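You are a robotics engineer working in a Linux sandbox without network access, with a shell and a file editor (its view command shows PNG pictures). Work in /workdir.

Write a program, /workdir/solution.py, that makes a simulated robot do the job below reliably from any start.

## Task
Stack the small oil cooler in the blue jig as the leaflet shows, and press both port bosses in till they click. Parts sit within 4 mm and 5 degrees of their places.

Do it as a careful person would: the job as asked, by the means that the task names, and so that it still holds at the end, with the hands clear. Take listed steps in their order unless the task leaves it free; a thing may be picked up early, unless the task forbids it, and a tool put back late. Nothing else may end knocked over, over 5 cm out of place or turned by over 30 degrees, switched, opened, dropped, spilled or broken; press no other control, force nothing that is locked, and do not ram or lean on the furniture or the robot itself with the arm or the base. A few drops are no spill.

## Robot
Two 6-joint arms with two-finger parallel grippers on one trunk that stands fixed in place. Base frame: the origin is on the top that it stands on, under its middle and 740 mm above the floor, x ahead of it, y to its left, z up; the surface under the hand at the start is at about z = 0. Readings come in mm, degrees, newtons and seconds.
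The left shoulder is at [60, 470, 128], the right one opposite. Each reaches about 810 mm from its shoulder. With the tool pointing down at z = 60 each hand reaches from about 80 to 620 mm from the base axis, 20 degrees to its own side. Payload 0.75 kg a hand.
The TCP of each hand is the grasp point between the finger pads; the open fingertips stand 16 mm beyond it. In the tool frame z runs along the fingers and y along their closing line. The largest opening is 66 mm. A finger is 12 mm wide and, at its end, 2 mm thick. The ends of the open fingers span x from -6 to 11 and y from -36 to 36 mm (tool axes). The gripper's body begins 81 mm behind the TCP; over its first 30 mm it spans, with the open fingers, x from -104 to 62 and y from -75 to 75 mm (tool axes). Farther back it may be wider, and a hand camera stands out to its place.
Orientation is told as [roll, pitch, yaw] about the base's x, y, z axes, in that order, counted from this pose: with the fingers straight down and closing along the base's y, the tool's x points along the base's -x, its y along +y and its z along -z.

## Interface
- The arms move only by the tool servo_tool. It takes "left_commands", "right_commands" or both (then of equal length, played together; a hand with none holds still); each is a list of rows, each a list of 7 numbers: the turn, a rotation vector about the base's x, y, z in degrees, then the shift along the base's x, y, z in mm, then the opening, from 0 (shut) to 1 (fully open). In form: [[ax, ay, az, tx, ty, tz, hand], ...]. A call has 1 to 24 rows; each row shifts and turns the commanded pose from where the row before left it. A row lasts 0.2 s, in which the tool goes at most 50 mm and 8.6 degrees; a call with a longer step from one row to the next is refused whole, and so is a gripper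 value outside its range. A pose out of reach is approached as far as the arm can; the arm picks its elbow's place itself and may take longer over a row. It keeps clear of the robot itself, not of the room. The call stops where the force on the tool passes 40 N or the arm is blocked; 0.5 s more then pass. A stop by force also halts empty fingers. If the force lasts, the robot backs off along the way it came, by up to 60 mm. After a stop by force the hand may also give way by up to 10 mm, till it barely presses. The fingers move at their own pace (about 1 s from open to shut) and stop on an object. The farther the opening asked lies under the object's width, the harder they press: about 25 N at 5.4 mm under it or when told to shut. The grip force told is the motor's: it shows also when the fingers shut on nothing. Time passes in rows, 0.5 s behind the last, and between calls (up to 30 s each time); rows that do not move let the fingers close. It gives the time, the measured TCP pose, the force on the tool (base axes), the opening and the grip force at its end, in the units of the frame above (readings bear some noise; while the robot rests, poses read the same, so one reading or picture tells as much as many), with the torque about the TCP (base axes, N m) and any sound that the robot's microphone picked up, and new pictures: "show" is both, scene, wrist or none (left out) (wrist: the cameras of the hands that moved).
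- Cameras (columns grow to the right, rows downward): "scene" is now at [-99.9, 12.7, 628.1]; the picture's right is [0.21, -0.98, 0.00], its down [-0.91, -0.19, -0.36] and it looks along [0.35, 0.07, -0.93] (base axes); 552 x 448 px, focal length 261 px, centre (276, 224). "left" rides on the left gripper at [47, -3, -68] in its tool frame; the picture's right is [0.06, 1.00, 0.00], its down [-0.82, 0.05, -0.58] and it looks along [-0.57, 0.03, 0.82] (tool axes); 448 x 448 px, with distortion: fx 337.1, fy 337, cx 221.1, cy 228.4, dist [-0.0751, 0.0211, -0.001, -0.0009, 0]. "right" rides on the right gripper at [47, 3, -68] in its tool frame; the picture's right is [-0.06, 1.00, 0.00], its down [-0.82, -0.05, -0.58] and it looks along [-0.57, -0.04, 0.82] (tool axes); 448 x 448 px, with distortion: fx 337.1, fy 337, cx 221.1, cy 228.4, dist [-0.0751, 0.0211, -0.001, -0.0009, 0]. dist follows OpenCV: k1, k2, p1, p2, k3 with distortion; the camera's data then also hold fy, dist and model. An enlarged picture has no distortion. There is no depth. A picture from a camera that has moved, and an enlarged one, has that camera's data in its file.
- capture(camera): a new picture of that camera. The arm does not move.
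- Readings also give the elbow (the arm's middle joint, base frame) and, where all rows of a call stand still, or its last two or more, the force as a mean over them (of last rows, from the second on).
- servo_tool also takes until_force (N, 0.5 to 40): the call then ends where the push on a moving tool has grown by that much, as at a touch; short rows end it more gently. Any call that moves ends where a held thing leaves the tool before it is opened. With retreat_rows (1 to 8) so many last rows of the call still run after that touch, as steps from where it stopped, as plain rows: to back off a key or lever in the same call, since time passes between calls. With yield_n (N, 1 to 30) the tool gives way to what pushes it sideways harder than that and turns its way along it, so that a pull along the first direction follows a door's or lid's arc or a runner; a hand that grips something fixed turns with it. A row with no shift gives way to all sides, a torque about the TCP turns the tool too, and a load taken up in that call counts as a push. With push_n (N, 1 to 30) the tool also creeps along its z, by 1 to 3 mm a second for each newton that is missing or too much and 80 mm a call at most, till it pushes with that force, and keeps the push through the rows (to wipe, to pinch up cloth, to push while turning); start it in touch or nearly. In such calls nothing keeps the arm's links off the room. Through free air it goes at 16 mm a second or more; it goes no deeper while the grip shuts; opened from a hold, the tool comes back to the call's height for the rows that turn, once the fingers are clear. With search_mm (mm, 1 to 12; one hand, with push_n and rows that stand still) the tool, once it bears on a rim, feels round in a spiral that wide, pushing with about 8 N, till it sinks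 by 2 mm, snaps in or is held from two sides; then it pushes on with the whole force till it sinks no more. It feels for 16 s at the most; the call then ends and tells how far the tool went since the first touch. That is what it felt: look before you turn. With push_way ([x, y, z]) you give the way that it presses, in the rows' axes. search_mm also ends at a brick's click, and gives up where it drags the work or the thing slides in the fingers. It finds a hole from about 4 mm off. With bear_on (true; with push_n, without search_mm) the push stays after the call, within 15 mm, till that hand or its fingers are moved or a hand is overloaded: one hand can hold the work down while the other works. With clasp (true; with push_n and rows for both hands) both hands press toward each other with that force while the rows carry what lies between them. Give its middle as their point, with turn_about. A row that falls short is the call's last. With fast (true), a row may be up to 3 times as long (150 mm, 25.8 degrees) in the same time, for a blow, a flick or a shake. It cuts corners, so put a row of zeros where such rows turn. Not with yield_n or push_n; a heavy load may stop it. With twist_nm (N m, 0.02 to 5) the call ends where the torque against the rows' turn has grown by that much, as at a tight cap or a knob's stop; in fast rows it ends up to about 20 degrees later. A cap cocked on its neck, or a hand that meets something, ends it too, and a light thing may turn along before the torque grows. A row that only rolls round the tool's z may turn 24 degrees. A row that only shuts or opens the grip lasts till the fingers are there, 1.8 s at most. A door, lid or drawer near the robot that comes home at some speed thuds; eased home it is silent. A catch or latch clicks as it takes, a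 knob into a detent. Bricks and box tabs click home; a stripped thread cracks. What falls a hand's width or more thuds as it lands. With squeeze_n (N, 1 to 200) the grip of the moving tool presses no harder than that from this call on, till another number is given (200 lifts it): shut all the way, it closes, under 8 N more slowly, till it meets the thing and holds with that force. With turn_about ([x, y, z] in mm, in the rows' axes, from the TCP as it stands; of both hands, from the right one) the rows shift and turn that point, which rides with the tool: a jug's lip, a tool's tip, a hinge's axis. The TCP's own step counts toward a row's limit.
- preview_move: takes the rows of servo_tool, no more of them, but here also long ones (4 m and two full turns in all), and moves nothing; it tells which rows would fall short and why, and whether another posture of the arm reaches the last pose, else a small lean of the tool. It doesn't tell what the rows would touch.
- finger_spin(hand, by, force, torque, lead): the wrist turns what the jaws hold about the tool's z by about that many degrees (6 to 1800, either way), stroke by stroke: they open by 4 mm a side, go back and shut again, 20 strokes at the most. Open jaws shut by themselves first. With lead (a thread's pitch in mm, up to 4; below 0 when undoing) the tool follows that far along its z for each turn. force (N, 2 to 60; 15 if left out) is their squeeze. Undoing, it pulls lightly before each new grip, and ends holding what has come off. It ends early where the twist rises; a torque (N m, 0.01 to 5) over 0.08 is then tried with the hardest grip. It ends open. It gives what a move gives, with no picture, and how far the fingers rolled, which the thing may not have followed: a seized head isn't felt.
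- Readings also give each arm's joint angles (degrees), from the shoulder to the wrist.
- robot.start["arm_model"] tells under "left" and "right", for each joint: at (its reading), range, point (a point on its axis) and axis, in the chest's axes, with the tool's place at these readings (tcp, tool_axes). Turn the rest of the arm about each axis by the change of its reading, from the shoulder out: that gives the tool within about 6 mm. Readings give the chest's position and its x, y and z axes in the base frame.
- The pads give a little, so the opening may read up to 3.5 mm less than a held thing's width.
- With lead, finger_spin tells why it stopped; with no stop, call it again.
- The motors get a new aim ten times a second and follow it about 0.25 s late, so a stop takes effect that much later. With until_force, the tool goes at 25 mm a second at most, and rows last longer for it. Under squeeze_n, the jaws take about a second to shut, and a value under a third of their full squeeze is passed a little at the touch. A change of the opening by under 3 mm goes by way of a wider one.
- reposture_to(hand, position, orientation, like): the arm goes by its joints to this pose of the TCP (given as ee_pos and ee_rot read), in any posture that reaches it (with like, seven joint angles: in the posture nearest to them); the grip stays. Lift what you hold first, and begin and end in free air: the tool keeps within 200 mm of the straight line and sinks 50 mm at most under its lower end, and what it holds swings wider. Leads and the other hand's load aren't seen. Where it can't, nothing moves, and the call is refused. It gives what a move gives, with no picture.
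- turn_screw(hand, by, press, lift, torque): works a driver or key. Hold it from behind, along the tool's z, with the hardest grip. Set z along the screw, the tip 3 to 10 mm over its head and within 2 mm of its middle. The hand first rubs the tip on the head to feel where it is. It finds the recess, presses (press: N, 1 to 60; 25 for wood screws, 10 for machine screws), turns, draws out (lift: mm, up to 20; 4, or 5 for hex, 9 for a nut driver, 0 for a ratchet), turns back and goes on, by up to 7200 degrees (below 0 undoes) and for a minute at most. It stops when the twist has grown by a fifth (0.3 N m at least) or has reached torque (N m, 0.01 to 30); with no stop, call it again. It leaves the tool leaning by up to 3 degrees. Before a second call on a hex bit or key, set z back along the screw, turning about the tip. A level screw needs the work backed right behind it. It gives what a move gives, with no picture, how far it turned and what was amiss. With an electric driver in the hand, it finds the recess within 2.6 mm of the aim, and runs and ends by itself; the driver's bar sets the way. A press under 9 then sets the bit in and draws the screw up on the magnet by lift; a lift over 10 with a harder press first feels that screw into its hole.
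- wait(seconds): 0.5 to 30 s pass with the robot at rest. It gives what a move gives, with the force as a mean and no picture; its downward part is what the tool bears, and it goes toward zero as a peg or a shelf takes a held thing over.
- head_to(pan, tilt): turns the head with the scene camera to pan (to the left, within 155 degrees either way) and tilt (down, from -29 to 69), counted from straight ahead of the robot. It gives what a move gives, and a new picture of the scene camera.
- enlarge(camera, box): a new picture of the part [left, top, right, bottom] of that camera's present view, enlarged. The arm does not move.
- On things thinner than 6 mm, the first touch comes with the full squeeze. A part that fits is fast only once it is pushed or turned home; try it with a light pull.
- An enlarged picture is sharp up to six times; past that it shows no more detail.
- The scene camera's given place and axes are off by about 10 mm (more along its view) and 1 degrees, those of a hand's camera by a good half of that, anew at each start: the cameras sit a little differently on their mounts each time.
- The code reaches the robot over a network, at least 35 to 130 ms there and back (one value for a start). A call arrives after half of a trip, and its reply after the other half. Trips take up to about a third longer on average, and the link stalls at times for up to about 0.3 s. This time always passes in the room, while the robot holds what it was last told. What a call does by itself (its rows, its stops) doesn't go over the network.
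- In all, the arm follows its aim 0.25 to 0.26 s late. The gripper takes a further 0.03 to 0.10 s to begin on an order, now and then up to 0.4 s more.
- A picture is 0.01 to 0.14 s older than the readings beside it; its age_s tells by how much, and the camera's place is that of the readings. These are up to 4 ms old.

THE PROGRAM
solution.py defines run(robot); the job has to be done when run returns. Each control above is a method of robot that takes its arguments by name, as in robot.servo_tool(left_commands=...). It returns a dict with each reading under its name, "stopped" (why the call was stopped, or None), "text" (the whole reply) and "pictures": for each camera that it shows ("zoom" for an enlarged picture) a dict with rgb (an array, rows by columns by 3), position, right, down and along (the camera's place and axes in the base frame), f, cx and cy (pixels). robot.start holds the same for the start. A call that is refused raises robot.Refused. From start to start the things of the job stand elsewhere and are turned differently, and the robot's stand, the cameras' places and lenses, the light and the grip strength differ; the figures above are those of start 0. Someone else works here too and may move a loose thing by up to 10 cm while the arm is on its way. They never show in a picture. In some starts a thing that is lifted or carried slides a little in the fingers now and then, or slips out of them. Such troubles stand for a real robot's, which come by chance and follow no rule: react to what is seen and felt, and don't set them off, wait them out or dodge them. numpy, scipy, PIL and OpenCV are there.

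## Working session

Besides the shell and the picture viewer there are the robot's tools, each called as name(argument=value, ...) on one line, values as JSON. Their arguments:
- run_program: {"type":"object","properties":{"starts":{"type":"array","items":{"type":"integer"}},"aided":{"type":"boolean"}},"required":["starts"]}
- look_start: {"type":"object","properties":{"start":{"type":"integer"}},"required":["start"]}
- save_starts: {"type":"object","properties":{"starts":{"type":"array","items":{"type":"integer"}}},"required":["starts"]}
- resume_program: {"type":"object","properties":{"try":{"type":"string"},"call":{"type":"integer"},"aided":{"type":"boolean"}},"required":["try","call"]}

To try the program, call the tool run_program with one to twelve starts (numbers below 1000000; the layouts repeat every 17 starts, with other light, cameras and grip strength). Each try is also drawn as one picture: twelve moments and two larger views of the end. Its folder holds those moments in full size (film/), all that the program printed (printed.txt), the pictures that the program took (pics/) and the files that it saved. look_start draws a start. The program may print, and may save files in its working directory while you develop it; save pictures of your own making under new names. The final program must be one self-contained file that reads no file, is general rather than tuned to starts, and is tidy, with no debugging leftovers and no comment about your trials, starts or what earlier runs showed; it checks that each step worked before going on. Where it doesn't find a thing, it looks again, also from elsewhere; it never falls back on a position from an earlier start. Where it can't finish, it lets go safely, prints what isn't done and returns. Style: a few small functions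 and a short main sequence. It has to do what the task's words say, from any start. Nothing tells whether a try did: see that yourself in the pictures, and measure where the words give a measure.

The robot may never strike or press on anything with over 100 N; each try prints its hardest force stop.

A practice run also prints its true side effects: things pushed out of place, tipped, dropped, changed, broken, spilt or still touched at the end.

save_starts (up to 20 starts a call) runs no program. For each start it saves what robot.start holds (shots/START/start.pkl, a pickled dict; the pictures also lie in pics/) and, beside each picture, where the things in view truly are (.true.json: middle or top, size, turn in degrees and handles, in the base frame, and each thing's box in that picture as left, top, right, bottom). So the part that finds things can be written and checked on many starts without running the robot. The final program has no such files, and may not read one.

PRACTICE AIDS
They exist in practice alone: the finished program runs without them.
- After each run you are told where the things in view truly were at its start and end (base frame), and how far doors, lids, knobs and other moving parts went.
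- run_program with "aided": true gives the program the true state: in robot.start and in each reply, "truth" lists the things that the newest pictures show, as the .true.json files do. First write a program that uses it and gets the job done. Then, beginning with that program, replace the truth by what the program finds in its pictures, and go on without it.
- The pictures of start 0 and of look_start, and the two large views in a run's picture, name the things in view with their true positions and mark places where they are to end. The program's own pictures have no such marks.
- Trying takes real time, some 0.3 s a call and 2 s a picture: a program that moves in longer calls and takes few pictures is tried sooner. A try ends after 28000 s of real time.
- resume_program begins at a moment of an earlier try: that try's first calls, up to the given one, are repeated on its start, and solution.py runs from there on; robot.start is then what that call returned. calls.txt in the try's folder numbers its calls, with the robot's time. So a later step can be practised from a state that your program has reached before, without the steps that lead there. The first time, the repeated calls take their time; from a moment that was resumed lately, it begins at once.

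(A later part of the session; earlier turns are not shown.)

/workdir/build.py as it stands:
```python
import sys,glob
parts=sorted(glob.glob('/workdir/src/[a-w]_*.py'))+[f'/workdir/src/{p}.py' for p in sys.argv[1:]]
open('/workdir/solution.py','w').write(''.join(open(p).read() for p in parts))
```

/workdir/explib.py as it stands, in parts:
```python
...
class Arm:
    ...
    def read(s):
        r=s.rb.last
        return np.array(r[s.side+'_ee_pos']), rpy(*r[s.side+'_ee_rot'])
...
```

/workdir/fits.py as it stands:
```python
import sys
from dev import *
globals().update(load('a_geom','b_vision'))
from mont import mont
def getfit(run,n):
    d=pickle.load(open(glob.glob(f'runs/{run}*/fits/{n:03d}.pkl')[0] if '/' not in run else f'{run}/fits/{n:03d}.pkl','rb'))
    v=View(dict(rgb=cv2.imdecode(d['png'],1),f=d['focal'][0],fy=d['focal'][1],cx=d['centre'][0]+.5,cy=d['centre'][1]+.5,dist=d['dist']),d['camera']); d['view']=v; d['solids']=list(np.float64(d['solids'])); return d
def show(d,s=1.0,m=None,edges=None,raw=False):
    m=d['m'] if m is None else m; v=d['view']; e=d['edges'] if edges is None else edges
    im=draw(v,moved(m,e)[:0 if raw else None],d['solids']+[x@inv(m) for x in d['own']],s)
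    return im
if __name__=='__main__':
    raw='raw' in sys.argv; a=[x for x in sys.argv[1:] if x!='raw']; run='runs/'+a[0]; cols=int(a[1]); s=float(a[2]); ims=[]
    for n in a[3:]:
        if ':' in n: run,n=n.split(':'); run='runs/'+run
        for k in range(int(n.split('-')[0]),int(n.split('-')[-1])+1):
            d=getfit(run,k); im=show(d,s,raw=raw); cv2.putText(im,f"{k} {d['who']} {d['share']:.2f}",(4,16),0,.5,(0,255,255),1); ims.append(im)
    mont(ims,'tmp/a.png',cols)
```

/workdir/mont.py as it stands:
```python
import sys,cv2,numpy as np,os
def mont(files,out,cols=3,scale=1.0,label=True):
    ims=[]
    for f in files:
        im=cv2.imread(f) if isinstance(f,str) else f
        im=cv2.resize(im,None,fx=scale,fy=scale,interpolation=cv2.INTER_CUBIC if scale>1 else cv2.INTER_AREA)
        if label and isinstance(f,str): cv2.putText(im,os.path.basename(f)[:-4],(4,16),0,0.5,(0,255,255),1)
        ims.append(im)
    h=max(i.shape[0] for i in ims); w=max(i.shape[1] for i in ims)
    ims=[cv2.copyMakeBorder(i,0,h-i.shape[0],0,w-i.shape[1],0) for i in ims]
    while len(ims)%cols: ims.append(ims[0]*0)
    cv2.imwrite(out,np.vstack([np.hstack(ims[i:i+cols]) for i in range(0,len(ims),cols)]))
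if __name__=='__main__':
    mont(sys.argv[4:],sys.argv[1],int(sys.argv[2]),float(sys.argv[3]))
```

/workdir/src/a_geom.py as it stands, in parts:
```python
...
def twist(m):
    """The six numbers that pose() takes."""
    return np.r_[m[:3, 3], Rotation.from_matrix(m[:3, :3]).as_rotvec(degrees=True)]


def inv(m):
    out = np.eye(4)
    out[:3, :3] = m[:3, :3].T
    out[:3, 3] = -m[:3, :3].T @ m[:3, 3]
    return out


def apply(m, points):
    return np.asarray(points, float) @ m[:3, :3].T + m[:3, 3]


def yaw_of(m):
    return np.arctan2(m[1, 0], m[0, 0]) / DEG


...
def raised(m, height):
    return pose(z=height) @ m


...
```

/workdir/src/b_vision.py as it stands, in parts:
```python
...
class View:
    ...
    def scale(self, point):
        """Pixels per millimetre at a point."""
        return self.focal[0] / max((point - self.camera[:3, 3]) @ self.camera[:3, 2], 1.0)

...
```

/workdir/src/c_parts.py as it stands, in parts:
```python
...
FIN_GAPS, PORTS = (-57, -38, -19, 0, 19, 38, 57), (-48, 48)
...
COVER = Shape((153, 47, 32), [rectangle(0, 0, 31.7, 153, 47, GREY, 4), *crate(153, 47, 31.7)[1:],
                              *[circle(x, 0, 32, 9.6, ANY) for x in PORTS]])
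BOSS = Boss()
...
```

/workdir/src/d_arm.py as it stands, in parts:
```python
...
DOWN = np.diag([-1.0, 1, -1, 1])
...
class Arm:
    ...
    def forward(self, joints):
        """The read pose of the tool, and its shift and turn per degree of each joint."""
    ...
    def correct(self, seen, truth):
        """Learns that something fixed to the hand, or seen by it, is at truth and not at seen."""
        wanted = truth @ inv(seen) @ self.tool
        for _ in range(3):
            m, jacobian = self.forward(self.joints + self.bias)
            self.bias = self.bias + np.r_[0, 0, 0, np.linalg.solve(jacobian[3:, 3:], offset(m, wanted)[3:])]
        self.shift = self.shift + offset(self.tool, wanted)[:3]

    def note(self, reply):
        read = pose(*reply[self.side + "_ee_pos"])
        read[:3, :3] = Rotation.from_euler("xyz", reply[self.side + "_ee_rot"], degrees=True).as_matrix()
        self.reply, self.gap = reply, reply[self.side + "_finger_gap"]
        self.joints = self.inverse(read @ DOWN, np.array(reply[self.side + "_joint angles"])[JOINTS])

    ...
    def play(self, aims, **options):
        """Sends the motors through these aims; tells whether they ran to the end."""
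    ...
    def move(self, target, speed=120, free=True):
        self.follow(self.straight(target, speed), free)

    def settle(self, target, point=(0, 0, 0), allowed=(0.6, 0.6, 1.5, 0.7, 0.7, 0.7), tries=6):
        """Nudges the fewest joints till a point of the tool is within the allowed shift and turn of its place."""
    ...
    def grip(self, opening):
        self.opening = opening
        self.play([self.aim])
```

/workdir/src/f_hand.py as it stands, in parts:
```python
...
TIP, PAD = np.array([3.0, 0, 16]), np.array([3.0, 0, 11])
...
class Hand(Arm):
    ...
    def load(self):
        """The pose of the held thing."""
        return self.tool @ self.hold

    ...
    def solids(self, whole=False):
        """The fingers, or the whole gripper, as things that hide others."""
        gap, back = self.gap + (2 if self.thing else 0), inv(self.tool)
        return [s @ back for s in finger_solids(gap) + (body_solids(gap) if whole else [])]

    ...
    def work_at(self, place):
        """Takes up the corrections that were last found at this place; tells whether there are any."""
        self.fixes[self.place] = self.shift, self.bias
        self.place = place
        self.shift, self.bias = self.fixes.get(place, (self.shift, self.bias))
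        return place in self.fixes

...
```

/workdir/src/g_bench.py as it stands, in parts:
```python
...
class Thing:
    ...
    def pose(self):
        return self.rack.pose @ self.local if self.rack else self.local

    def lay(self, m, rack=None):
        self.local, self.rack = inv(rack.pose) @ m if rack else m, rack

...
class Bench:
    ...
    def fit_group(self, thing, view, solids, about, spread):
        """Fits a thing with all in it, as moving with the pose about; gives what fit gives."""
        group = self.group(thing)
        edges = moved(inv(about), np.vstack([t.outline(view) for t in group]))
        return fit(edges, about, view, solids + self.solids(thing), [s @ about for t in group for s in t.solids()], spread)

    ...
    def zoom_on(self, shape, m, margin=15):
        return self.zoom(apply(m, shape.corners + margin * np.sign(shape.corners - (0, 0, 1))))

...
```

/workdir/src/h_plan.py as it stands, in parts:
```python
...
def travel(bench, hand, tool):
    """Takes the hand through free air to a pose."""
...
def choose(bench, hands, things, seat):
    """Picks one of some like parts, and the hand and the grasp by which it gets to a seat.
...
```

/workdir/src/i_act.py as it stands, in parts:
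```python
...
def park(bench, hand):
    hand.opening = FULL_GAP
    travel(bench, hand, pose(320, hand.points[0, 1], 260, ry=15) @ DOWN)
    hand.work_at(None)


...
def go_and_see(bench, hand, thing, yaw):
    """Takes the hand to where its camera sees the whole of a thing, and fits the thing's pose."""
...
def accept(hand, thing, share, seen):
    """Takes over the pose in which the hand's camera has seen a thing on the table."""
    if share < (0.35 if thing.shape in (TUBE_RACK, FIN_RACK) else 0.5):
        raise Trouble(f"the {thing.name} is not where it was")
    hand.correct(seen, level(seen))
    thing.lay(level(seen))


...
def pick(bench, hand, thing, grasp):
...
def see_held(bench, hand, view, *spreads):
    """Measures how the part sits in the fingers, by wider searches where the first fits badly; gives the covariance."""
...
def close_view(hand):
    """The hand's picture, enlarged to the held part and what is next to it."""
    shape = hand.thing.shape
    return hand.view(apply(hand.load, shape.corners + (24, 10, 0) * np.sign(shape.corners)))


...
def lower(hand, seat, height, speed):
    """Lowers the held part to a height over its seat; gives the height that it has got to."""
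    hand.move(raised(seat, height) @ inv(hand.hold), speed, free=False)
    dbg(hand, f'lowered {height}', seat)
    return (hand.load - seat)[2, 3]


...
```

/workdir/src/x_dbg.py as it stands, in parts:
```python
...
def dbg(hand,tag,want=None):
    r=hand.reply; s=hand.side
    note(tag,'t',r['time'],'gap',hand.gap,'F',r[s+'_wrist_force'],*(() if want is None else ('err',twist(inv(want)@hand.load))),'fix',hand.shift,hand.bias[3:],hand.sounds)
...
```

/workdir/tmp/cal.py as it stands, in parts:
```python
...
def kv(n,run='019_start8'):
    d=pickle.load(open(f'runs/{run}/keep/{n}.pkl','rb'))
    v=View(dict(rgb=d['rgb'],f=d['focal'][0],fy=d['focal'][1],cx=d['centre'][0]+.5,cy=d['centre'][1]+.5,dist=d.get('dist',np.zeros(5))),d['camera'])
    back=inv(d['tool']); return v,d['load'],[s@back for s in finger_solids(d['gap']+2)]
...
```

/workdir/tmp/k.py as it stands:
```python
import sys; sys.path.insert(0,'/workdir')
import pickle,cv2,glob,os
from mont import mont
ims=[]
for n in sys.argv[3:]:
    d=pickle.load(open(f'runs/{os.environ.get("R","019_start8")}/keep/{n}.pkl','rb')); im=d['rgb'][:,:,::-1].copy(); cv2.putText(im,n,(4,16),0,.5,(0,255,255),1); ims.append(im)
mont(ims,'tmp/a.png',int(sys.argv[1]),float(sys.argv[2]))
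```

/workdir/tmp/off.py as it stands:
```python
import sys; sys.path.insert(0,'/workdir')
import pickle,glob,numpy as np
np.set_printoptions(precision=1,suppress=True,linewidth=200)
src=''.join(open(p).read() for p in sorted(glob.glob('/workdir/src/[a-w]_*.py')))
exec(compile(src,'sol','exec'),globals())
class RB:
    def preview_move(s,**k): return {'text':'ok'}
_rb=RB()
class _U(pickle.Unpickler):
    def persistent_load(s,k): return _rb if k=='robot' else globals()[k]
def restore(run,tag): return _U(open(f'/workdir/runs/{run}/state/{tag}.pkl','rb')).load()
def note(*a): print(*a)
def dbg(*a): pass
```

resume_program(try="022_start8", call=575)

```text
start 8: the program ran to its end; ended at 855 s after 53 calls; force stops 0; side effects: stack upper is still touched; picture: runs/023_start8/film.png
truly, at the start (base frame, mm): lower tank middle [82.0, 213.0, 15.0], turned -21.0 degrees; flat tube middle [304.0, 291.0, 64.0], turned -92.0 degrees; flat tube middle [303.0, 261.0, 64.0], turned -92.0 degrees; flat tube middle [302.0, 231.0, 64.0], turned -92.0 degrees; flat tube middle [301.0, 202.0, 64.0], turned -92.0 degrees; flat tube middle [299.0, 172.0, 64.0], turned -92.0 degrees; flat tube middle [298.0, 142.0, 64.0], turned -92.0 degrees; side plate middle [305.0, 319.0, 64.0], turned -92.0 degrees; side plate middle [297.0, 110.0, 64.0], turned -92.0 degrees; fin strip middle [317.0, -162.0, 46.0], turned -93.0 degrees; fin strip middle [316.0, -192.0, 46.0], turned -93.0 degrees; fin strip middle [314.0, -222.0, 46.0], turned -93.0 degrees; fin strip middle [313.0, -252.0, 46.0], turned -93.0 degrees; fin strip middle [311.0, -282.0, 46.0], turned -93.0 degrees; fin strip middle [310.0, -312.0, 46.0], turned -93.0 degrees; fin strip middle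 [308.0, -342.0, 46.0], turned -93.0 degrees
truly, at the end (base frame, mm): lower tank middle [170.0, 1.0, 25.0], turned -90.0 degrees; flat tube middle [171.0, 50.0, 76.0], turned -90.0 degrees; flat tube middle [171.0, 31.0, 76.0], turned -90.0 degrees; flat tube middle [171.0, 12.0, 76.0], turned -90.0 degrees; flat tube middle [171.0, -7.0, 76.0], turned -90.0 degrees; flat tube middle [171.0, -26.0, 76.0], turned -90.0 degrees; flat tube middle [171.0, -45.0, 76.0], turned -90.0 degrees; side plate middle [171.0, 67.0, 76.0], turned -90.0 degrees; side plate middle [170.0, -62.0, 76.0], turned -90.0 degrees; fin strip middle [170.0, 40.0, 80.0], turned -90.0 degrees; fin strip middle [171.0, 21.0, 80.0], turned -90.0 degrees; fin strip middle [171.0, 3.0, 80.0], turned -90.0 degrees; fin strip middle [169.0, -17.0, 80.0], turned -90.0 degrees; fin strip middle [170.0, -35.0, 80.0], turned -90.0 degrees; fin strip middle [102.0, -255.0, 5.0], turned -173.0 degrees; fin strip middle [170.0, 59.0, 80.0], turned -90.0 degrees
 line 1187, in fit_in
    place(bench, hand, seat @ pose(rz=turn), entry, height, drop)
    ~~~~~^^^^^^^^^^^^^^^^^^^^^^^^^^^^^^^^^^^^^^^^^^^^^^^^^^^^^^^^
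  File "solution.py", line 1160, in place
    raise Trouble(f"the {thing.name} does not go in")
<run_path>.Trouble: the upper tank does not go in
```

```bash
cd /workdir; grep -vE "fit[0-9]" runs/023_start8/log.txt | cut -c1-170; sed -n '/checkpoint 15/,/checkpoint 16/p' runs/022_start8/log.txt | cut -c1-170
```

```text
1 == upper tank right -0.0 [ 0.  0. 18.] 0 152.0
12 gripped t 802.0 gap 46.2 F [0.2, 2.2, 1.2] fix [ 6.3 14.6 -0.3] [-1.7  3.2  5.7] 
13 lifted t 805.0 gap 46.2 F [0.8, 0.7, -4.0] fix [ 6.3 14.6 -0.3] [-1.7  3.2  5.7] 
22 first t 815.2 gap 46.2 F [-0.5, 1.1, -3.6] err [ 1.3  0.  -2.4  0.   0.9  0. ] fix [ 5.5 -0.9 -0.9] [-2.1  1.1  5.4] 
25 hover t 818.5 gap 46.2 F [0.9, 7.5, -0.3] err [-0.6  0.1  1.  -0.   0.1 -0. ] fix [ 4.9 -2.6 -0.9] [-2.2  1.   5.6] 
26 lowered -2 t 820.9 gap 46.2 F [0.5, 4.5, 10.1] err [ 1.7  0.3  5.  -0.1 -0.7 -0.1] fix [ 4.9 -2.6 -0.9] [-2.2  1.   5.6] 
27 lowered -8 t 822.7 gap 46.2 F [1.2, 5.3, 14.7] err [ 1.6  0.4  4.9 -0.2 -1.5 -0.1] fix [ 4.9 -2.6 -0.9] [-2.2  1.   5.6] 
30 first t 824.5 gap 46.2 F [-1.0, -2.2, -3.6] err [-1.1 -0.1  0.2  0.   3.9  0. ] fix [ 4.6 -2.9 -0.3] [-2.2  0.9  5.5] 
34 hover t 830.0 gap 46.2 F [-0.4, -2.1, -0.9] err [-0.6 -0.1  0.7 -0.2  0.1 -0.2] fix [ 4.8 -2.7 -0.2] [-2.2  0.9  5.6] 
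35 lowered -2 t 832.5 gap 46.2 F [-0.2, -3.0, 6.4] err [ 1.6  0.2  5.4 -0.2 -0.9  0. ] fix [ 4.8 -2.7 -0.2] [-2.2  0.9  5.6] 
36 lowered -8 t 834.2 gap 46.2 F [1.5, 4.4, 16.1] err [ 2.6  0.3  5.3 -0.2 -1.9 -0. ] fix [ 4.8 -2.7 -0.2] [-2.2  0.9  5.6] 
39 first t 836.0 gap 46.2 F [-0.6, -1.2, -1.1] err [-2.   0.2 -1.9  0.   4.4  0. ] fix [ 4.5 -2.3  0. ] [-2.3  1.   5.6] 
43 hover t 840.9 gap 46.2 F [0.5, 1.9, -0.8] err [ 0.3  0.6  0.3 -0.   0.1  0.3] fix [ 4.6 -2.3  0.2] [-2.3  1.   5.7] 
44 lowered -2 t 843.4 gap 46.2 F [1.2, 4.8, 10.8] err [ 2.9 -0.3  5.4 -0.1 -1.2 -0.3] fix [ 4.6 -2.3  0.2] [-2.3  1.   5.7] 
45 lowered -8 t 845.1 gap 46.2 F [-0.3, -0.2, 11.4] err [ 4.2 -0.3  5.3 -0.2 -1.9 -0.5] fix [ 4.6 -2.3  0.2] [-2.3  1.   5.7] 
48 first t 846.9 gap 46.2 F [-0.9, -5.2, -3.7] err [-1.5 -1.7 -0.7 -0.3  4.6 -0.3] fix [ 4.  -1.9  0.2] [-2.5  1.1  5.7] 
51 hover t 850.9 gap 46.2 F [0.9, 6.3, -0.8] err [-0.3 -0.3  1.2  0.1 -0.3  0.1] fix [ 4.2 -2.3  0.3] [-2.5  1.   5.8] 
52 lowered -2 t 852.9 gap 46.2 F [1.0, 0.8, 9.5] err [ 1.7 -0.6  5.6 -0.2 -1.  -0.1] fix [ 4.2 -2.3  0.3] [-2.5  1.   5.8] 
53 lowered -8 t 854.7 gap 46.2 F [1.7, -0.6, 11.6] err [ 3.  -0.5  5.3 -0.4 -1.8 -0.1] fix [ 4.2 -2.3  0.3] [-2.5  1.   5.8] 
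53 Traceback (most recent call last):
  File "solution.py", line 1300, in run
    try: _run(rb)
         ~~~~^^^^
  File "solution.py", line 1226, in run
    if i==17: fit_in(bench,hands,*step); checkpoint(bench,hands,18)
              ~~~~~~^^^^^^^^^^^^^^^^^^^
  File "solution.py", line 1187, in fit_in
    place(bench, hand, seat @ pose(rz=turn), entry, height, drop)
    ~~~~~^^^^^^^^^^^^^^^^^^^^^^^^^^^^^^^^^^^^^^^^^^^^^^^^^^^^^^^^
  File "solution.py", line 1160, in place
    raise Trouble(f"the {thing.name} does not go in")
<run_path>.Trouble: the upper tank does not go in

53 cpu 9
214 checkpoint 15
215 == fin strip 2 right -0.0 [ 0.  0. 73.] 0 152.0
219   fit059 fit_group 0.82 [-0.1 -0.5 -0.1 -0.  -0.  -0. ] [0.4 0.3 0.8 0.4 0.3 0.2]
223 gripped t 704.9 gap 34.9 F [-1.0, -1.2, -0.4] fix [ 5.1 -6.6 -0.7] [-1.8  0.4  5.5] 
224 lifted t 707.9 gap 34.9 F [-1.8, 0.1, -3.0] fix [ 5.1 -6.6 -0.7] [-1.8  0.4  5.5] 
225   fit060 see_held 0.79 [ 0.   0.4 -0.  -0.1 -0.9  0.1] [0.5 0.2 0.9 0.5 1.1 0.8]
228   fit061 see_held 0.83 [-0.2  0.   0.1  0.  -0.1  0. ] [0.4 0.2 0.6 0.3 0.7 0.5]
232   fit062 see_held 0.83 [-0.1  0.   0.1  0.  -0.   0. ] [0.4 0.2 0.6 0.3 0.7 0.5]
232   fit063 fit_group 0.68 [-0.3 -0.   1.  -0.   0.2 -0. ] [0.5 0.4 0.8 0.2 0.3 0.3]
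232 first t 716.2 gap 34.9 F [1.4, 1.2, -1.4] err [ 1.2  0.4  0.2 -0.1 -0.4 -0. ] fix [ 5.5 -1.9 -3.8] [-2.   0.9  5.3] 
237   fit064 see_held 0.82 [-0.1  0.   0.1  0.  -0.1  0. ] [0.4 0.2 0.6 0.3 0.7 0.5]
237   fit065 fit_group 0.66 [-0.2 -0.1 -0.1  0.  -0.1  0. ] [0.4 0.3 0.6 0.2 0.2 0.2]
237 hover t 721.7 gap 34.9 F [-0.8, -1.5, -2.7] err [ 0.2  0.7 -0.  -0.   0.1 -0.1] fix [ 5.3 -1.2 -3.7] [-2.1  1.   5.3] 
238 lowered 86 t 724.1 gap 34.9 F [0.8, 5.4, 2.2] err [ 1.1 -0.4 86.9 -0.1 -0.2 -0. ] fix [ 5.3 -1.2 -3.7] [-2.1  1.   5.3] 
239 lowered 28 t 726.9 gap 34.9 F [-0.1, 0.2, 1.1] err [-0.6  0.9 28.9  0.  -0.2  0.2] fix [ 5.3 -1.2 -3.7] [-2.1  1.   5.3] 
244   fit066 check 0.4 [-9.3  0.5 -0.   0.  -0.   6.4] 
244 fin strip 2 placed 0.4 [-9.3  0.5 -0.   0.  -0.   6.4]
244 checkpoint 16
```

View /workdir/runs/023_start8/film.png

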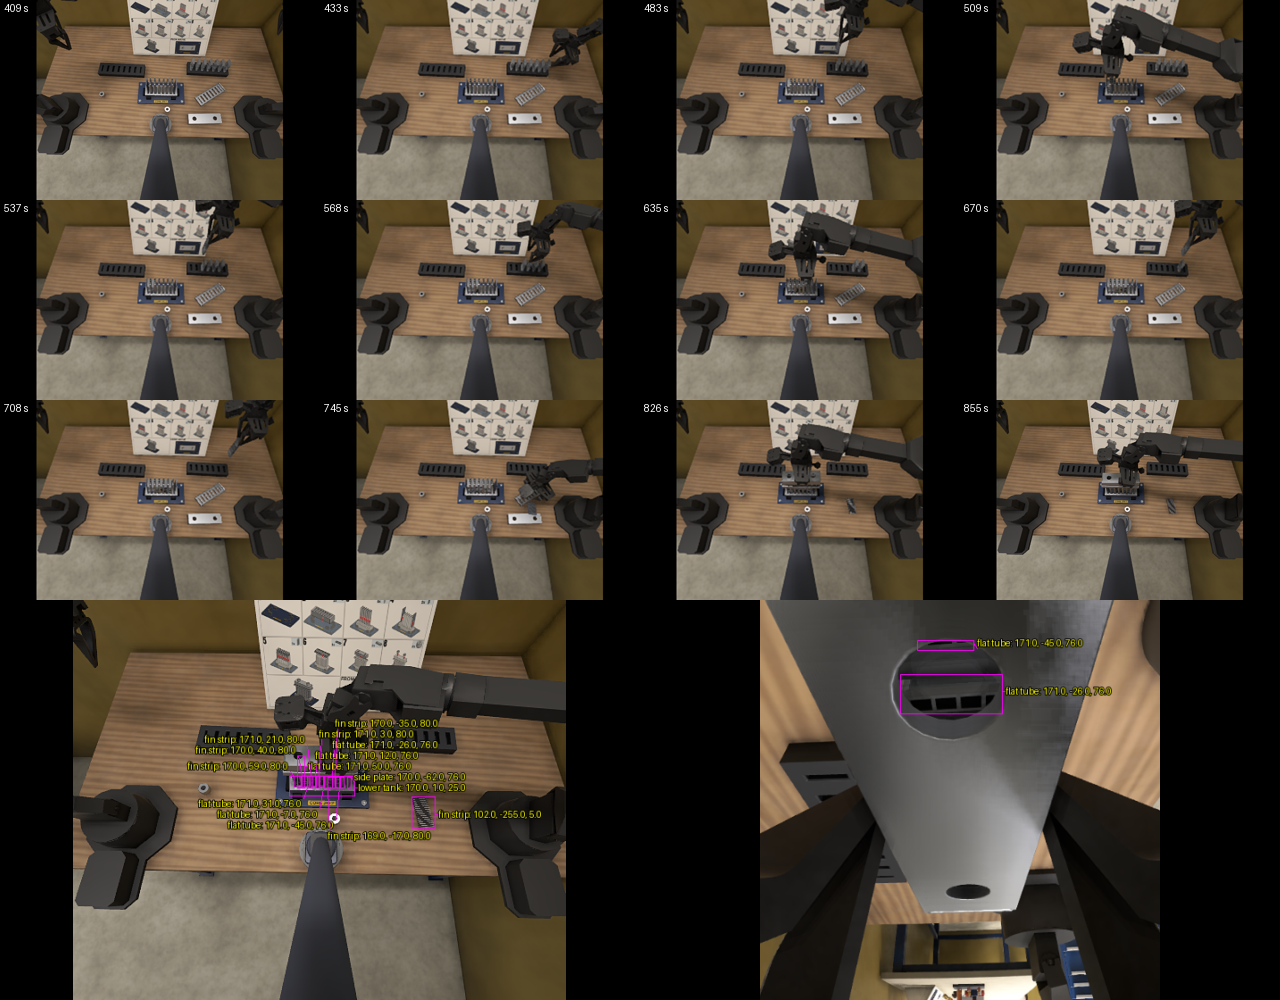

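```bash
cd /workdir; python3 fits.py 022_start8 4 0.9 64-68 80 81 82 raw; ls runs/022_start8/film runs/023_start8/film
```

```text
runs/022_start8/film:
00_409s.png
01_433s.png
02_483s.png
03_509s.png
04_537s.png
05_568s.png
06_635s.png
07_670s.png
08_708s.png
09_746s.png
10_828s.png
11_852s.png

runs/023_start8/film:
00_409s.png
01_433s.png
02_483s.png
03_509s.png
04_537s.png
05_568s.png
06_635s.png
07_670s.png
08_708s.png
09_745s.png
10_826s.png
11_855s.png
```

View /workdir/tmp/a.png

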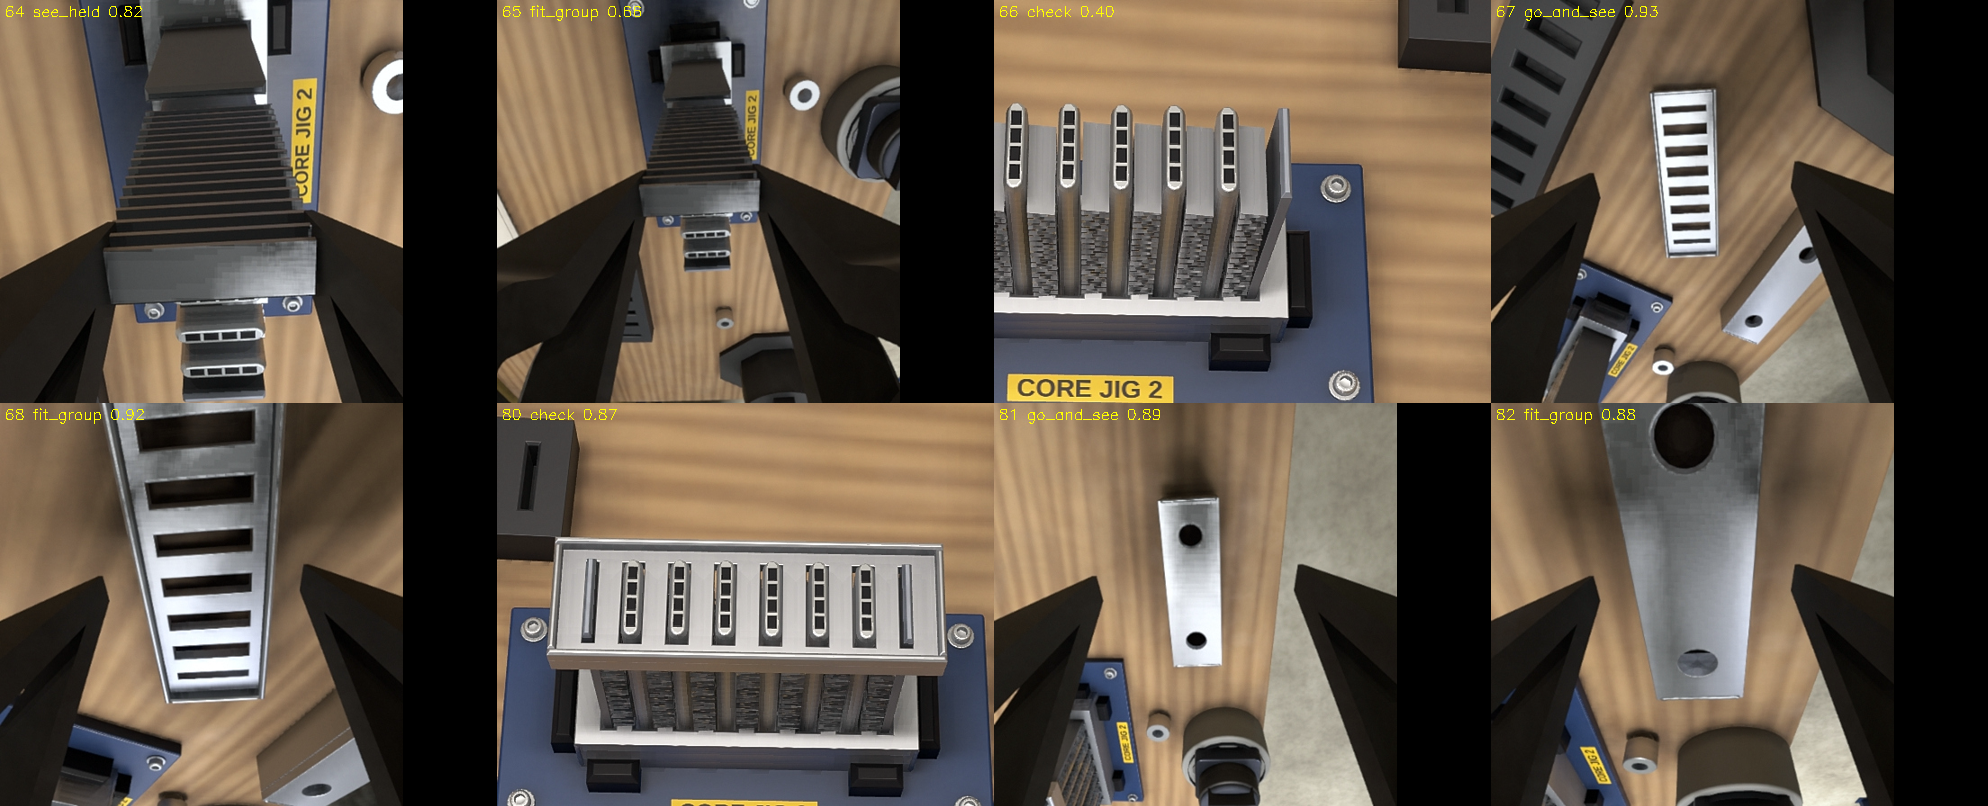

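```bash
cd /workdir; grep -E "fit[0-9]" runs/023_start8/log.txt | cut -c1-150 | head -12; python3 fits.py 023_start8 4 0.9 1 2 7 10 ; diff <(sed -n '1,575p' runs/022_start8/calls.txt) <(sed -n '1,575p' runs/023_start8/calls.txt) | head -20
```

```text
5   fit001 go_and_see 0.84 [ 2.6 -3.2 -2.7 -0.2 -3.1 -0.4] 
9   fit002 fit_group 0.79 [ 6.3  1.3  1.9  0.1  0.8 -0.3] [0.5 0.2 0.8 0.9 0.6 0.3]
14   fit003 see_held 0.64 [1.  0.1 1.6 0.1 1.4 0.4] [0.5 0.2 0.4 0.9 0.5 0.3]
17   fit004 see_held 0.76 [ 0.  -0.   0.   0.   0.3 -0.1] [0.4 0.2 0.4 0.5 0.4 0.2]
21   fit005 see_held 0.74 [ 0.1 -0.  -0.   0.   0.1 -0. ] [0.5 0.2 0.4 0.5 0.4 0.2]
21   fit006 fit_group 0.0 [0. 0. 0. 0. 0. 0.] [4.  4.  3.  1.2 1.2 1.5]
22   fit007 measure 0.8 [ 1.3  0.1  0.6 -0.1  0.3  0.1] [0.5 0.9 1.5 0.8 1.  0.6]
24   fit008 see_held 0.81 [ 1.1  0.  -0.1 -0.   0.5 -0. ] [0.4 0.2 0.4 0.5 0.4 0.2]
24   fit009 fit_group 0.0 [0. 0. 0. 0. 0. 0.] [1.2 1.2 1.  0.4 0.4 0.4]
25   fit010 measure 0.81 [-1.2  0.3  0.1 -0.  -0.1 -0.1] [0.3 0.6 0.9 0.6 0.5 0.3]
29   fit011 see_held 0.72 [-1.3 -0.   0.2 -0.   2.7  0.1] [0.4 0.2 0.4 0.5 0.4 0.2]
29   fit012 see_held 0.79 [ 0.4 -0.   0.1  0.   3.9  0.1] [0.4 0.2 0.3 0.9 0.4 0.2]
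412,575c412,575
< 412 570.3 s servo_tool
< 413 570.4 s capture
< 414 572.6 s servo_tool
< 415 574.6 s servo_tool
< 416 576.0 s servo_tool
< 417 577.1 s servo_tool
< 418 580.2 s servo_tool
< 419 580.3 s enlarge
< 420 580.5 s preview_move
< 421 584.8 s servo_tool
< 422 584.9 s enlarge
< 423 586.3 s servo_tool
< 424 587.7 s servo_tool
< 425 587.8 s capture
< 426 587.8 s enlarge
< 427 590.3 s servo_tool
< 428 590.3 s capture
< 429 590.4 s enlarge
< 430 592.7 s servo_tool
```

View /workdir/tmp/a.png

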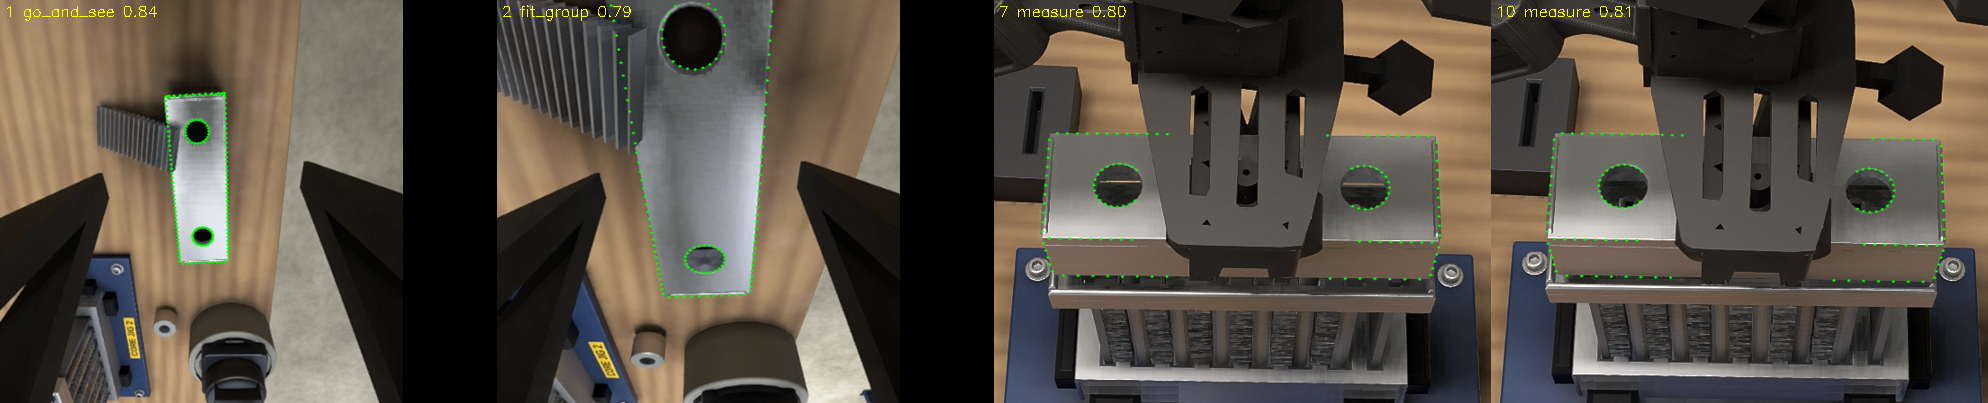

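```bash
cd /workdir; cat > src/x_exp.py <<'E'

def run(robot):
    bench, hands = restore('017_start8', 0)
    for h in hands: h.lens=robot.capture(camera=h.side)['pictures'][h.side]
    cover=bench.cover
    for k,x in enumerate((PORTS[0],PORTS[1])):
        seat=cover.pose@pose(x,0,26); entry=6
        things=[b for b in bench.bosses if b.rack is None]
        note([twist(t.pose) for t in things], twist(cover.pose))
        try: thing, hand, grasp, turn, height = choose(bench, hands, things, seat)
        except Trouble as e: note(e); continue
        height=70
        note('==', thing.name, hand.side, -twist(grasp @ DOWN)[4].round(), apply(grasp, PAD), turn, height)
        for other in hands:
            if other is not hand and other.place: park(bench, other)
        if not hand.work_at(cover):
            accept(hand, cover, *go_and_see(bench, hand, cover, yaw_of(cover.pose)))
        seat=cover.pose@pose(x,0,26)
        pick(bench,hand,thing,grasp); seat=seat@pose(rz=turn)
        see_held(bench, hand, close_view(hand), (2, 1, 2, 1, 2.5, 1))
        hand.work_at(cover)
        above = raised(seat, height - seat[2, 3])
        travel(bench, hand, above @ inv(hand.hold))
        def meas(spread):
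            view=hand.view(); see_held(bench, hand, view, (1, 0.5, 1, 0.5, 1, 0.5)); load=hand.load
            seen, share, rest = bench.fit_group(cover, view, hand.solids() + [s @ inv(load) for s in BOSS.solids], load, spread)
            hand.correct(seen,load)
        hand.move(raised(seat, entry + 14) @ inv(hand.hold))
        meas((4, 4, 3, 1.2, 1.2, 1.5))
        dbg(hand, 'first', raised(seat, entry + 14))
        goal=raised(seat, entry + 4)
        hand.move(goal @ inv(hand.hold), 60)
        for _ in range(2):
            hand.settle(goal @ inv(hand.hold), hand.hold[:3, 3]); meas((1.2, 1.2, 1, 0.4, 0.4, 0.4)); dbg(hand,'hover',goal)
        hand.sounds=''
        for h in (2,-1,-4,-7,-10,-13,-16,-19,-22) if k==0 else (0,):
            lower(hand,seat,h,25); bench.zoom_on(BOSS,seat)
            if 'click' in hand.sounds: break
        if k==1:
            for n in (5,10,15,20,25,30):
                hand.play([hand.aim]*8,push_n=n,push_way=[0,0,-1]); dbg(hand,f'push {n}',seat); note(hand.reply['text'][:600]); bench.zoom_on(BOSS,seat)
                if 'click' in hand.sounds: break
            hand.aim=hand.forward(hand.joints)[0]
        note(hand.reply['text'])
        hand.grip(44); hand.thing=None; thing.lay(seat,cover); hand.move(raised(hand.tool,40)); bench.zoom_on(COVER,bench.cover.pose)
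        hand.view()
E
python3 build.py x_exp x_dbg
```

```text
(no output)
```

resume_program(try="017_start8", call=10)

```text
start 8: the program ran to its end; ended at 76 s after 52 calls; force stops 1, the hardest at 47 N; side effects: stack upper is still touched; stack boss1 is still touched; picture: runs/024_start8/film.png
truly, at the start (base frame, mm): lower tank middle [82.0, 213.0, 15.0], turned -21.0 degrees; flat tube middle [304.0, 291.0, 64.0], turned -92.0 degrees; flat tube middle [303.0, 261.0, 64.0], turned -92.0 degrees; flat tube middle [302.0, 231.0, 64.0], turned -92.0 degrees; flat tube middle [301.0, 202.0, 64.0], turned -92.0 degrees; flat tube middle [299.0, 172.0, 64.0], turned -92.0 degrees; flat tube middle [298.0, 142.0, 64.0], turned -92.0 degrees; side plate middle [305.0, 319.0, 64.0], turned -92.0 degrees; side plate middle [297.0, 110.0, 64.0], turned -92.0 degrees; fin strip middle [317.0, -162.0, 46.0], turned -93.0 degrees; fin strip middle [316.0, -192.0, 46.0], turned -93.0 degrees; fin strip middle [314.0, -222.0, 46.0], turned -93.0 degrees; fin strip middle [313.0, -252.0, 46.0], turned -93.0 degrees; fin strip middle [311.0, -282.0, 46.0], turned -93.0 degrees; fin strip middle [310.0, -312.0, 46.0], turned -93.0 degrees; fin strip middle [308.0, -342.0, 46.0], turned -93.0 degrees
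truly, at the end (base frame, mm): lower tank middle [82.0, 213.0, 15.0], turned -21.0 degrees; flat tube middle [304.0, 291.0, 64.0], turned -92.0 degrees; flat tube middle [303.0, 261.0, 64.0], turned -92.0 degrees; flat tube middle [302.0, 231.0, 64.0], turned -92.0 degrees; flat tube middle [301.0, 202.0, 64.0], turned -92.0 degrees; flat tube middle [299.0, 172.0, 64.0], turned -92.0 degrees; flat tube middle [298.0, 142.0, 64.0], turned -92.0 degrees; side plate middle [305.0, 319.0, 64.0], turned -92.0 degrees; side plate middle [297.0, 110.0, 64.0], turned -92.0 degrees; fin strip middle [317.0, -162.0, 46.0], turned -93.0 degrees; fin strip middle [316.0, -192.0, 46.0], turned -93.0 degrees; fin strip middle [314.0, -222.0, 46.0], turned -93.0 degrees; fin strip middle [313.0, -252.0, 46.0], turned -93.0 degrees; fin strip middle [311.0, -282.0, 46.0], turned -93.0 degrees; fin strip middle [310.0, -312.0, 46.0], turned -93.0 degrees; fin strip middle [308.0, -342.0, 46.0], turned -93.0 degrees
(f"the {self.side} arm did not get there: {self.reply['stopped'] or 'out of reach'}")
<run_path>.Trouble: the right arm did not get there: stopped in row 5 (right hand): the force on the tool passed its limit at 47 N (the readings are from after the stop); the commanded pose is now the measured one
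```

```bash
cd /workdir; cut -c1-200 runs/024_start8/log.txt | head -120
```

```text
2 [array([166. , 296.4,   0. ,   0. ,   0. ,  -0. ]), array([ 85. , -36.9,   0. ,   0. ,   0. ,   0. ])] [  38.  -211.9    0.     0.     0.    91.2]
6 == boss 2 right -20.0 [ 0.  0. 15.] 0 70
11   fit001 go_and_see 0.85 [ 6.9 25.1  4.5  2.1 -0.5  4.8] 
16   fit002 go_and_see 0.92 [-20.3   9.8  11.8   0.   -0.    0. ] 
20   fit003 fit_group 0.89 [-0.4 -2.2 -3.6 -0.  -0.3  0.1] [0.4 0.4 2.2 1.  1.  1.9]
23 gripped t 40.6 gap 25.8 F [0.4, 0.1, 2.0] fix [-13.6   2.8 -12.3] [-1.8  0.7  0.2] 
24 lifted t 43.6 gap 25.8 F [-1.4, -2.7, -2.3] fix [-13.6   2.8 -12.3] [-1.8  0.7  0.2] 
25   fit004 see_held 0.67 [-0.6  0.3 -1.5  0.1  0.3  0. ] [0.4 0.3 1.5 1.  1.9 1. ]
30   fit005 see_held 0.2 [ 0.6  0.1  0.   0.   0.1 -0. ] [0.4 0.4 1.  0.5 1.  0.5]
30   fit006 fit_group 0.9 [ 1.6 -1.9 -1.2  0.1 -0.   0.1] [0.6 0.6 1.4 1.2 0.8 0.3]
30 first t 52.4 gap 25.7 F [-0.4, -1.6, -0.9] err [-2.   4.3  2.1  0.3 -0.1  0.2] fix [-16.7   1.1  -2.5] [-2.1  0.7  0.3] 
38   fit007 see_held 0.27 [ 1.1 -0.   0.  -0.  -0.   0. ] [0.4 0.4 1.  0.5 1.  0.5]
38   fit008 fit_group 0.88 [ 0.6 -0.4 -0.  -0.  -0.  -0. ] [0.4 0.4 0.7 0.4 0.4 0.2]
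38 hover t 62.9 gap 25.9 F [0.2, 1.3, -0.7] err [ 0.3 -0.5  1.5 -0.4 -0.1 -0. ] fix [-17.    0.5  -2.5] [-2.1  0.7  0.3] 
41   fit009 see_held 0.27 [ 1.1 -0.   0.  -0.  -0.   0. ] [0.4 0.4 1.  0.5 1.  0.5]
41   fit010 fit_group 0.88 [ 0.5  0.4 -0.1  0.  -0.  -0.2] [0.4 0.4 0.7 0.4 0.4 0.2]
41 hover t 65.8 gap 25.9 F [0.0, 1.5, -1.1] err [-0.1 -0.3 -0.  -0.2  0.   0.2] fix [-16.8  -0.   -2.3] [-2.2  0.7  0.2] 
42 !! heard: snap
42 lowered 2 t 67.8 gap 25.4 F [1.8, -6.9, 16.7] err [-0.8  0.   5.7 -0.1 -0.2  0.5] fix [-16.8  -0.   -2.3] [-2.2  0.7  0.2] snap
44 lowered -1 t 69.5 gap 25.4 F [1.7, -2.3, 19.8] err [-0.2 -0.   2.8 -0.1 -0.2  0.6] fix [-16.8  -0.   -2.3] [-2.2  0.7  0.2] snap
46 lowered -4 t 71.2 gap 25.2 F [1.1, -2.5, 20.5] err [ 0.1  0.1  0.5  0.2 -0.4  0.6] fix [-16.8  -0.   -2.3] [-2.2  0.7  0.2] snap
48 lowered -7 t 72.8 gap 25.2 F [0.4, 0.3, 25.6] err [ 0.2  0.1 -0.9  0.2 -0.4  0.6] fix [-16.8  -0.   -2.3] [-2.2  0.7  0.2] snap
50 lowered -10 t 74.9 gap 25.2 F [1.5, -2.1, 34.0] err [ 0.7  0.2 -3.2  0.3 -0.6  0.7] fix [-16.8  -0.   -2.3] [-2.2  0.7  0.2] snap
52 !! stopped in row 5 (right hand): the force on the tool passed its limit at 47 N (the readings are from after the stop); the commanded pose is now the measured one
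52 Traceback (most recent call last):
  File "solution.py", line 1313, in run
    try: _run(rb)
         ~~~~^^^^
  File "solution.py", line 1256, in run
    lower(hand,seat,h,25); bench.zoom_on(BOSS,seat)
    ~~~~~^^^^^^^^^^^^^^^^
  File "solution.py", line 1138, in lower
    hand.move(raised(seat, height) @ inv(hand.hold), speed, free=False)
    ~~~~~~~~~^^^^^^^^^^^^^^^^^^^^^^^^^^^^^^^^^^^^^^^^^^^^^^^^^^^^^^^^^^
  File "solution.py", line 613, in move
    self.follow(self.straight(target, speed), free)
    ~~~~~~~~~~~^^^^^^^^^^^^^^^^^^^^^^^^^^^^^^^^^^^^
  File "solution.py", line 610, in follow
    self.drive(track, free)
    ~~~~~~~~~~^^^^^^^^^^^^^
  File "solution.py", line 582, in drive
    raise Trouble(f"the {self.side} arm did not get there: {self.reply['stopped'] or 'out of reach'}")
<run_path>.Trouble: the right arm did not get there: stopped in row 5 (right hand): the force on the tool passed its limit at 47 N (the readings are from after the stop); the commanded pose is now the

52 cpu 3
```

```bash
cd /workdir; python3 fits.py 024_start8 4 0.9 2 3 4 5 6 9 10; cp tmp/a.png tmp/b.png; ls runs/024_start8/pics | grep png | tail -8; python3 mont.py tmp/c.png 5 0.7 $(ls runs/024_start8/pics/*.png | tail -5); python3 - <<'E'
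import pickle
L=pickle.load(open('/workdir/runs/024_start8/log.pkl','rb'))
print(L[42][2]['text'])
E
```

```text
049_right.png
059_right.png
063_right.png
065_zoom.png
067_zoom.png
070_zoom.png
072_zoom.png
074_zoom.png
time: 67.8
left_ee_pos: [318.6, 471.0, 264.9]
left_ee_rot: [-0.8, 14.9, -0.1]
left_wrist_force: [0.0, -0.6, 0.4]
left_torque: [-0.06, 0.01, -0.01]
left_finger_gap: 66.1
left_grip_force: 0.1
left_joint angles: [-0.7, -9.1, 0.0, 94.5, 0.6, 109.6, -0.6]
left_elbow: [73.3, 470.2, 435.4]
right_ee_pos: [26.3, -245.6, 58.3]
right_ee_rot: [1.8, 18.9, 95.9]
right_wrist_force: [1.8, -6.9, 16.7]
right_torque: [-0.05, 0.09, 0.07]
right_finger_gap: 25.4
right_grip_force: 33.2
right_joint angles: [96.7, -1.3, 0.0, 128.6, 2.2, 71.5, 0.1]
right_elbow: [52.5, -417.1, 427.4]
right joints allow a turn about the tool's z of: [170.0, -170.0]
chest position: [-0.1, -0.1, 127.8]
chest axes: [[1.0, 0.0, 0.0], [0.0, 1.0, -0.0001], [0.0, 0.0001, 1.0]]
head pan, tilt: [0.0, 68.8]
heard: snap
```

View /workdir/tmp/b.png

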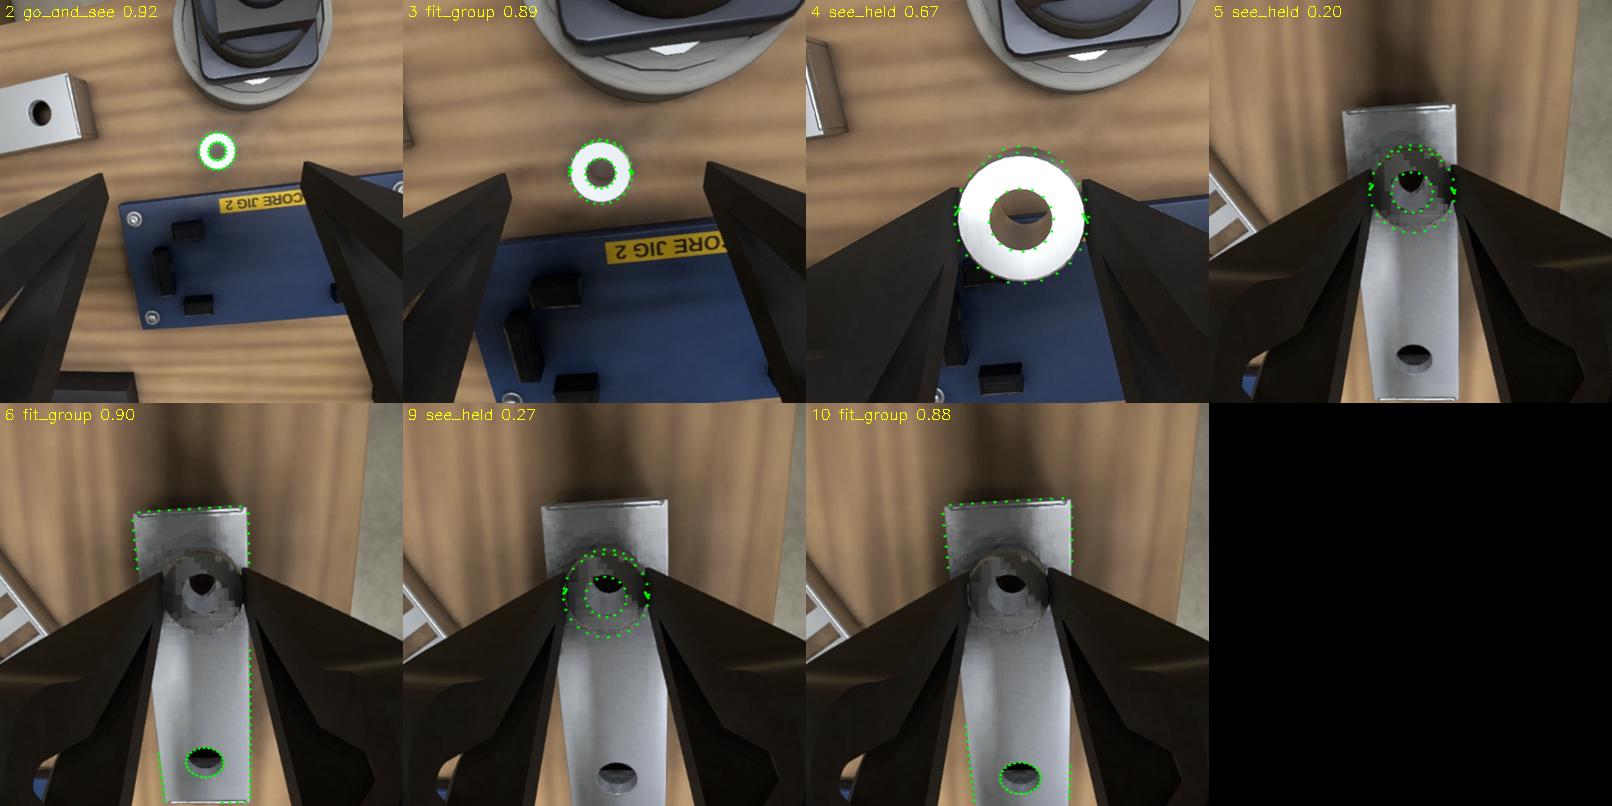

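View /workdir/tmp/c.png

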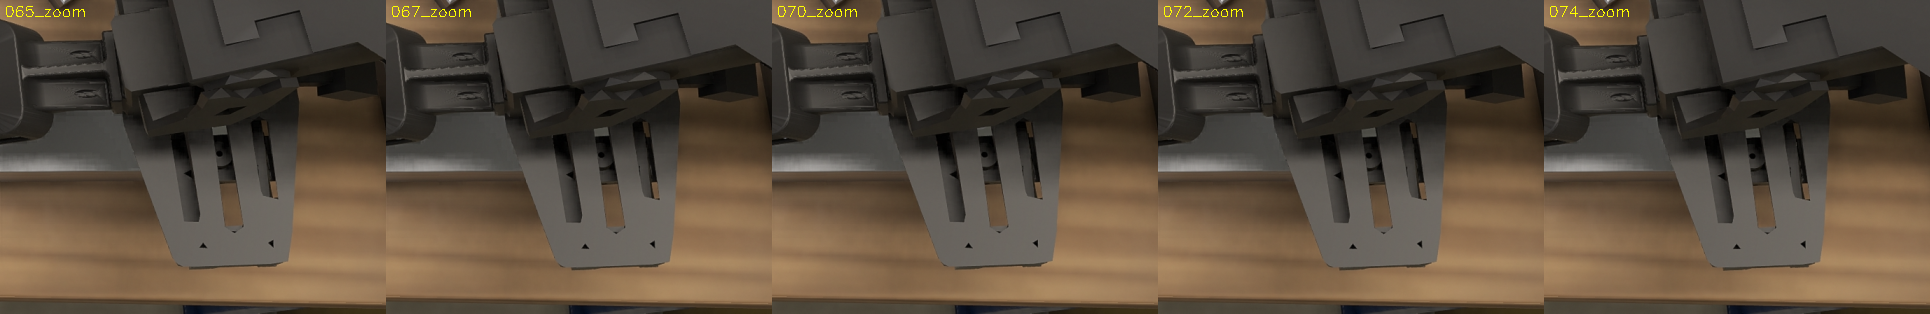

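```bash
cd /workdir; cat > tmp/t.py <<'E'
exec(open('/workdir/tmp/cal.py').read())
import matplotlib; matplotlib.use('Agg')
E
python3 tmp/t.py 2>&1 | tail -1; python3 tmp/k.py 2 2 boss0 boss1; python3 - <<'E'
exec(open('/workdir/tmp/cal.py').read())
for n in ('boss0','boss1'):
    v,m,s=kv(n); print(n,v.scale(m[:3,3]), apply(inv(m),v.camera[:3,3]), v.focal)
for k in (2,3,4):
    d=getfit('runs/024_start8',k); v=d['view']; print(k,v.focal,apply(inv(d['m']),v.camera[:3,3]))
E
```

```text
ModuleNotFoundError: No module named 'matplotlib'
boss0 5.479243184583593 [ 255.45 -213.69   -1.5 ] [1716.3 1716.3]
boss1 5.821342418706405 [-208.03 -237.94   -3.34] [1708.7 1708.7]
2 [337.1 337. ] [ -5.86  -2.42 237.64]
3 [337.1 337. ] [-19.26   4.13 123.36]
4 [526.1 526.1] [-19.87   1.81  96.83]
```

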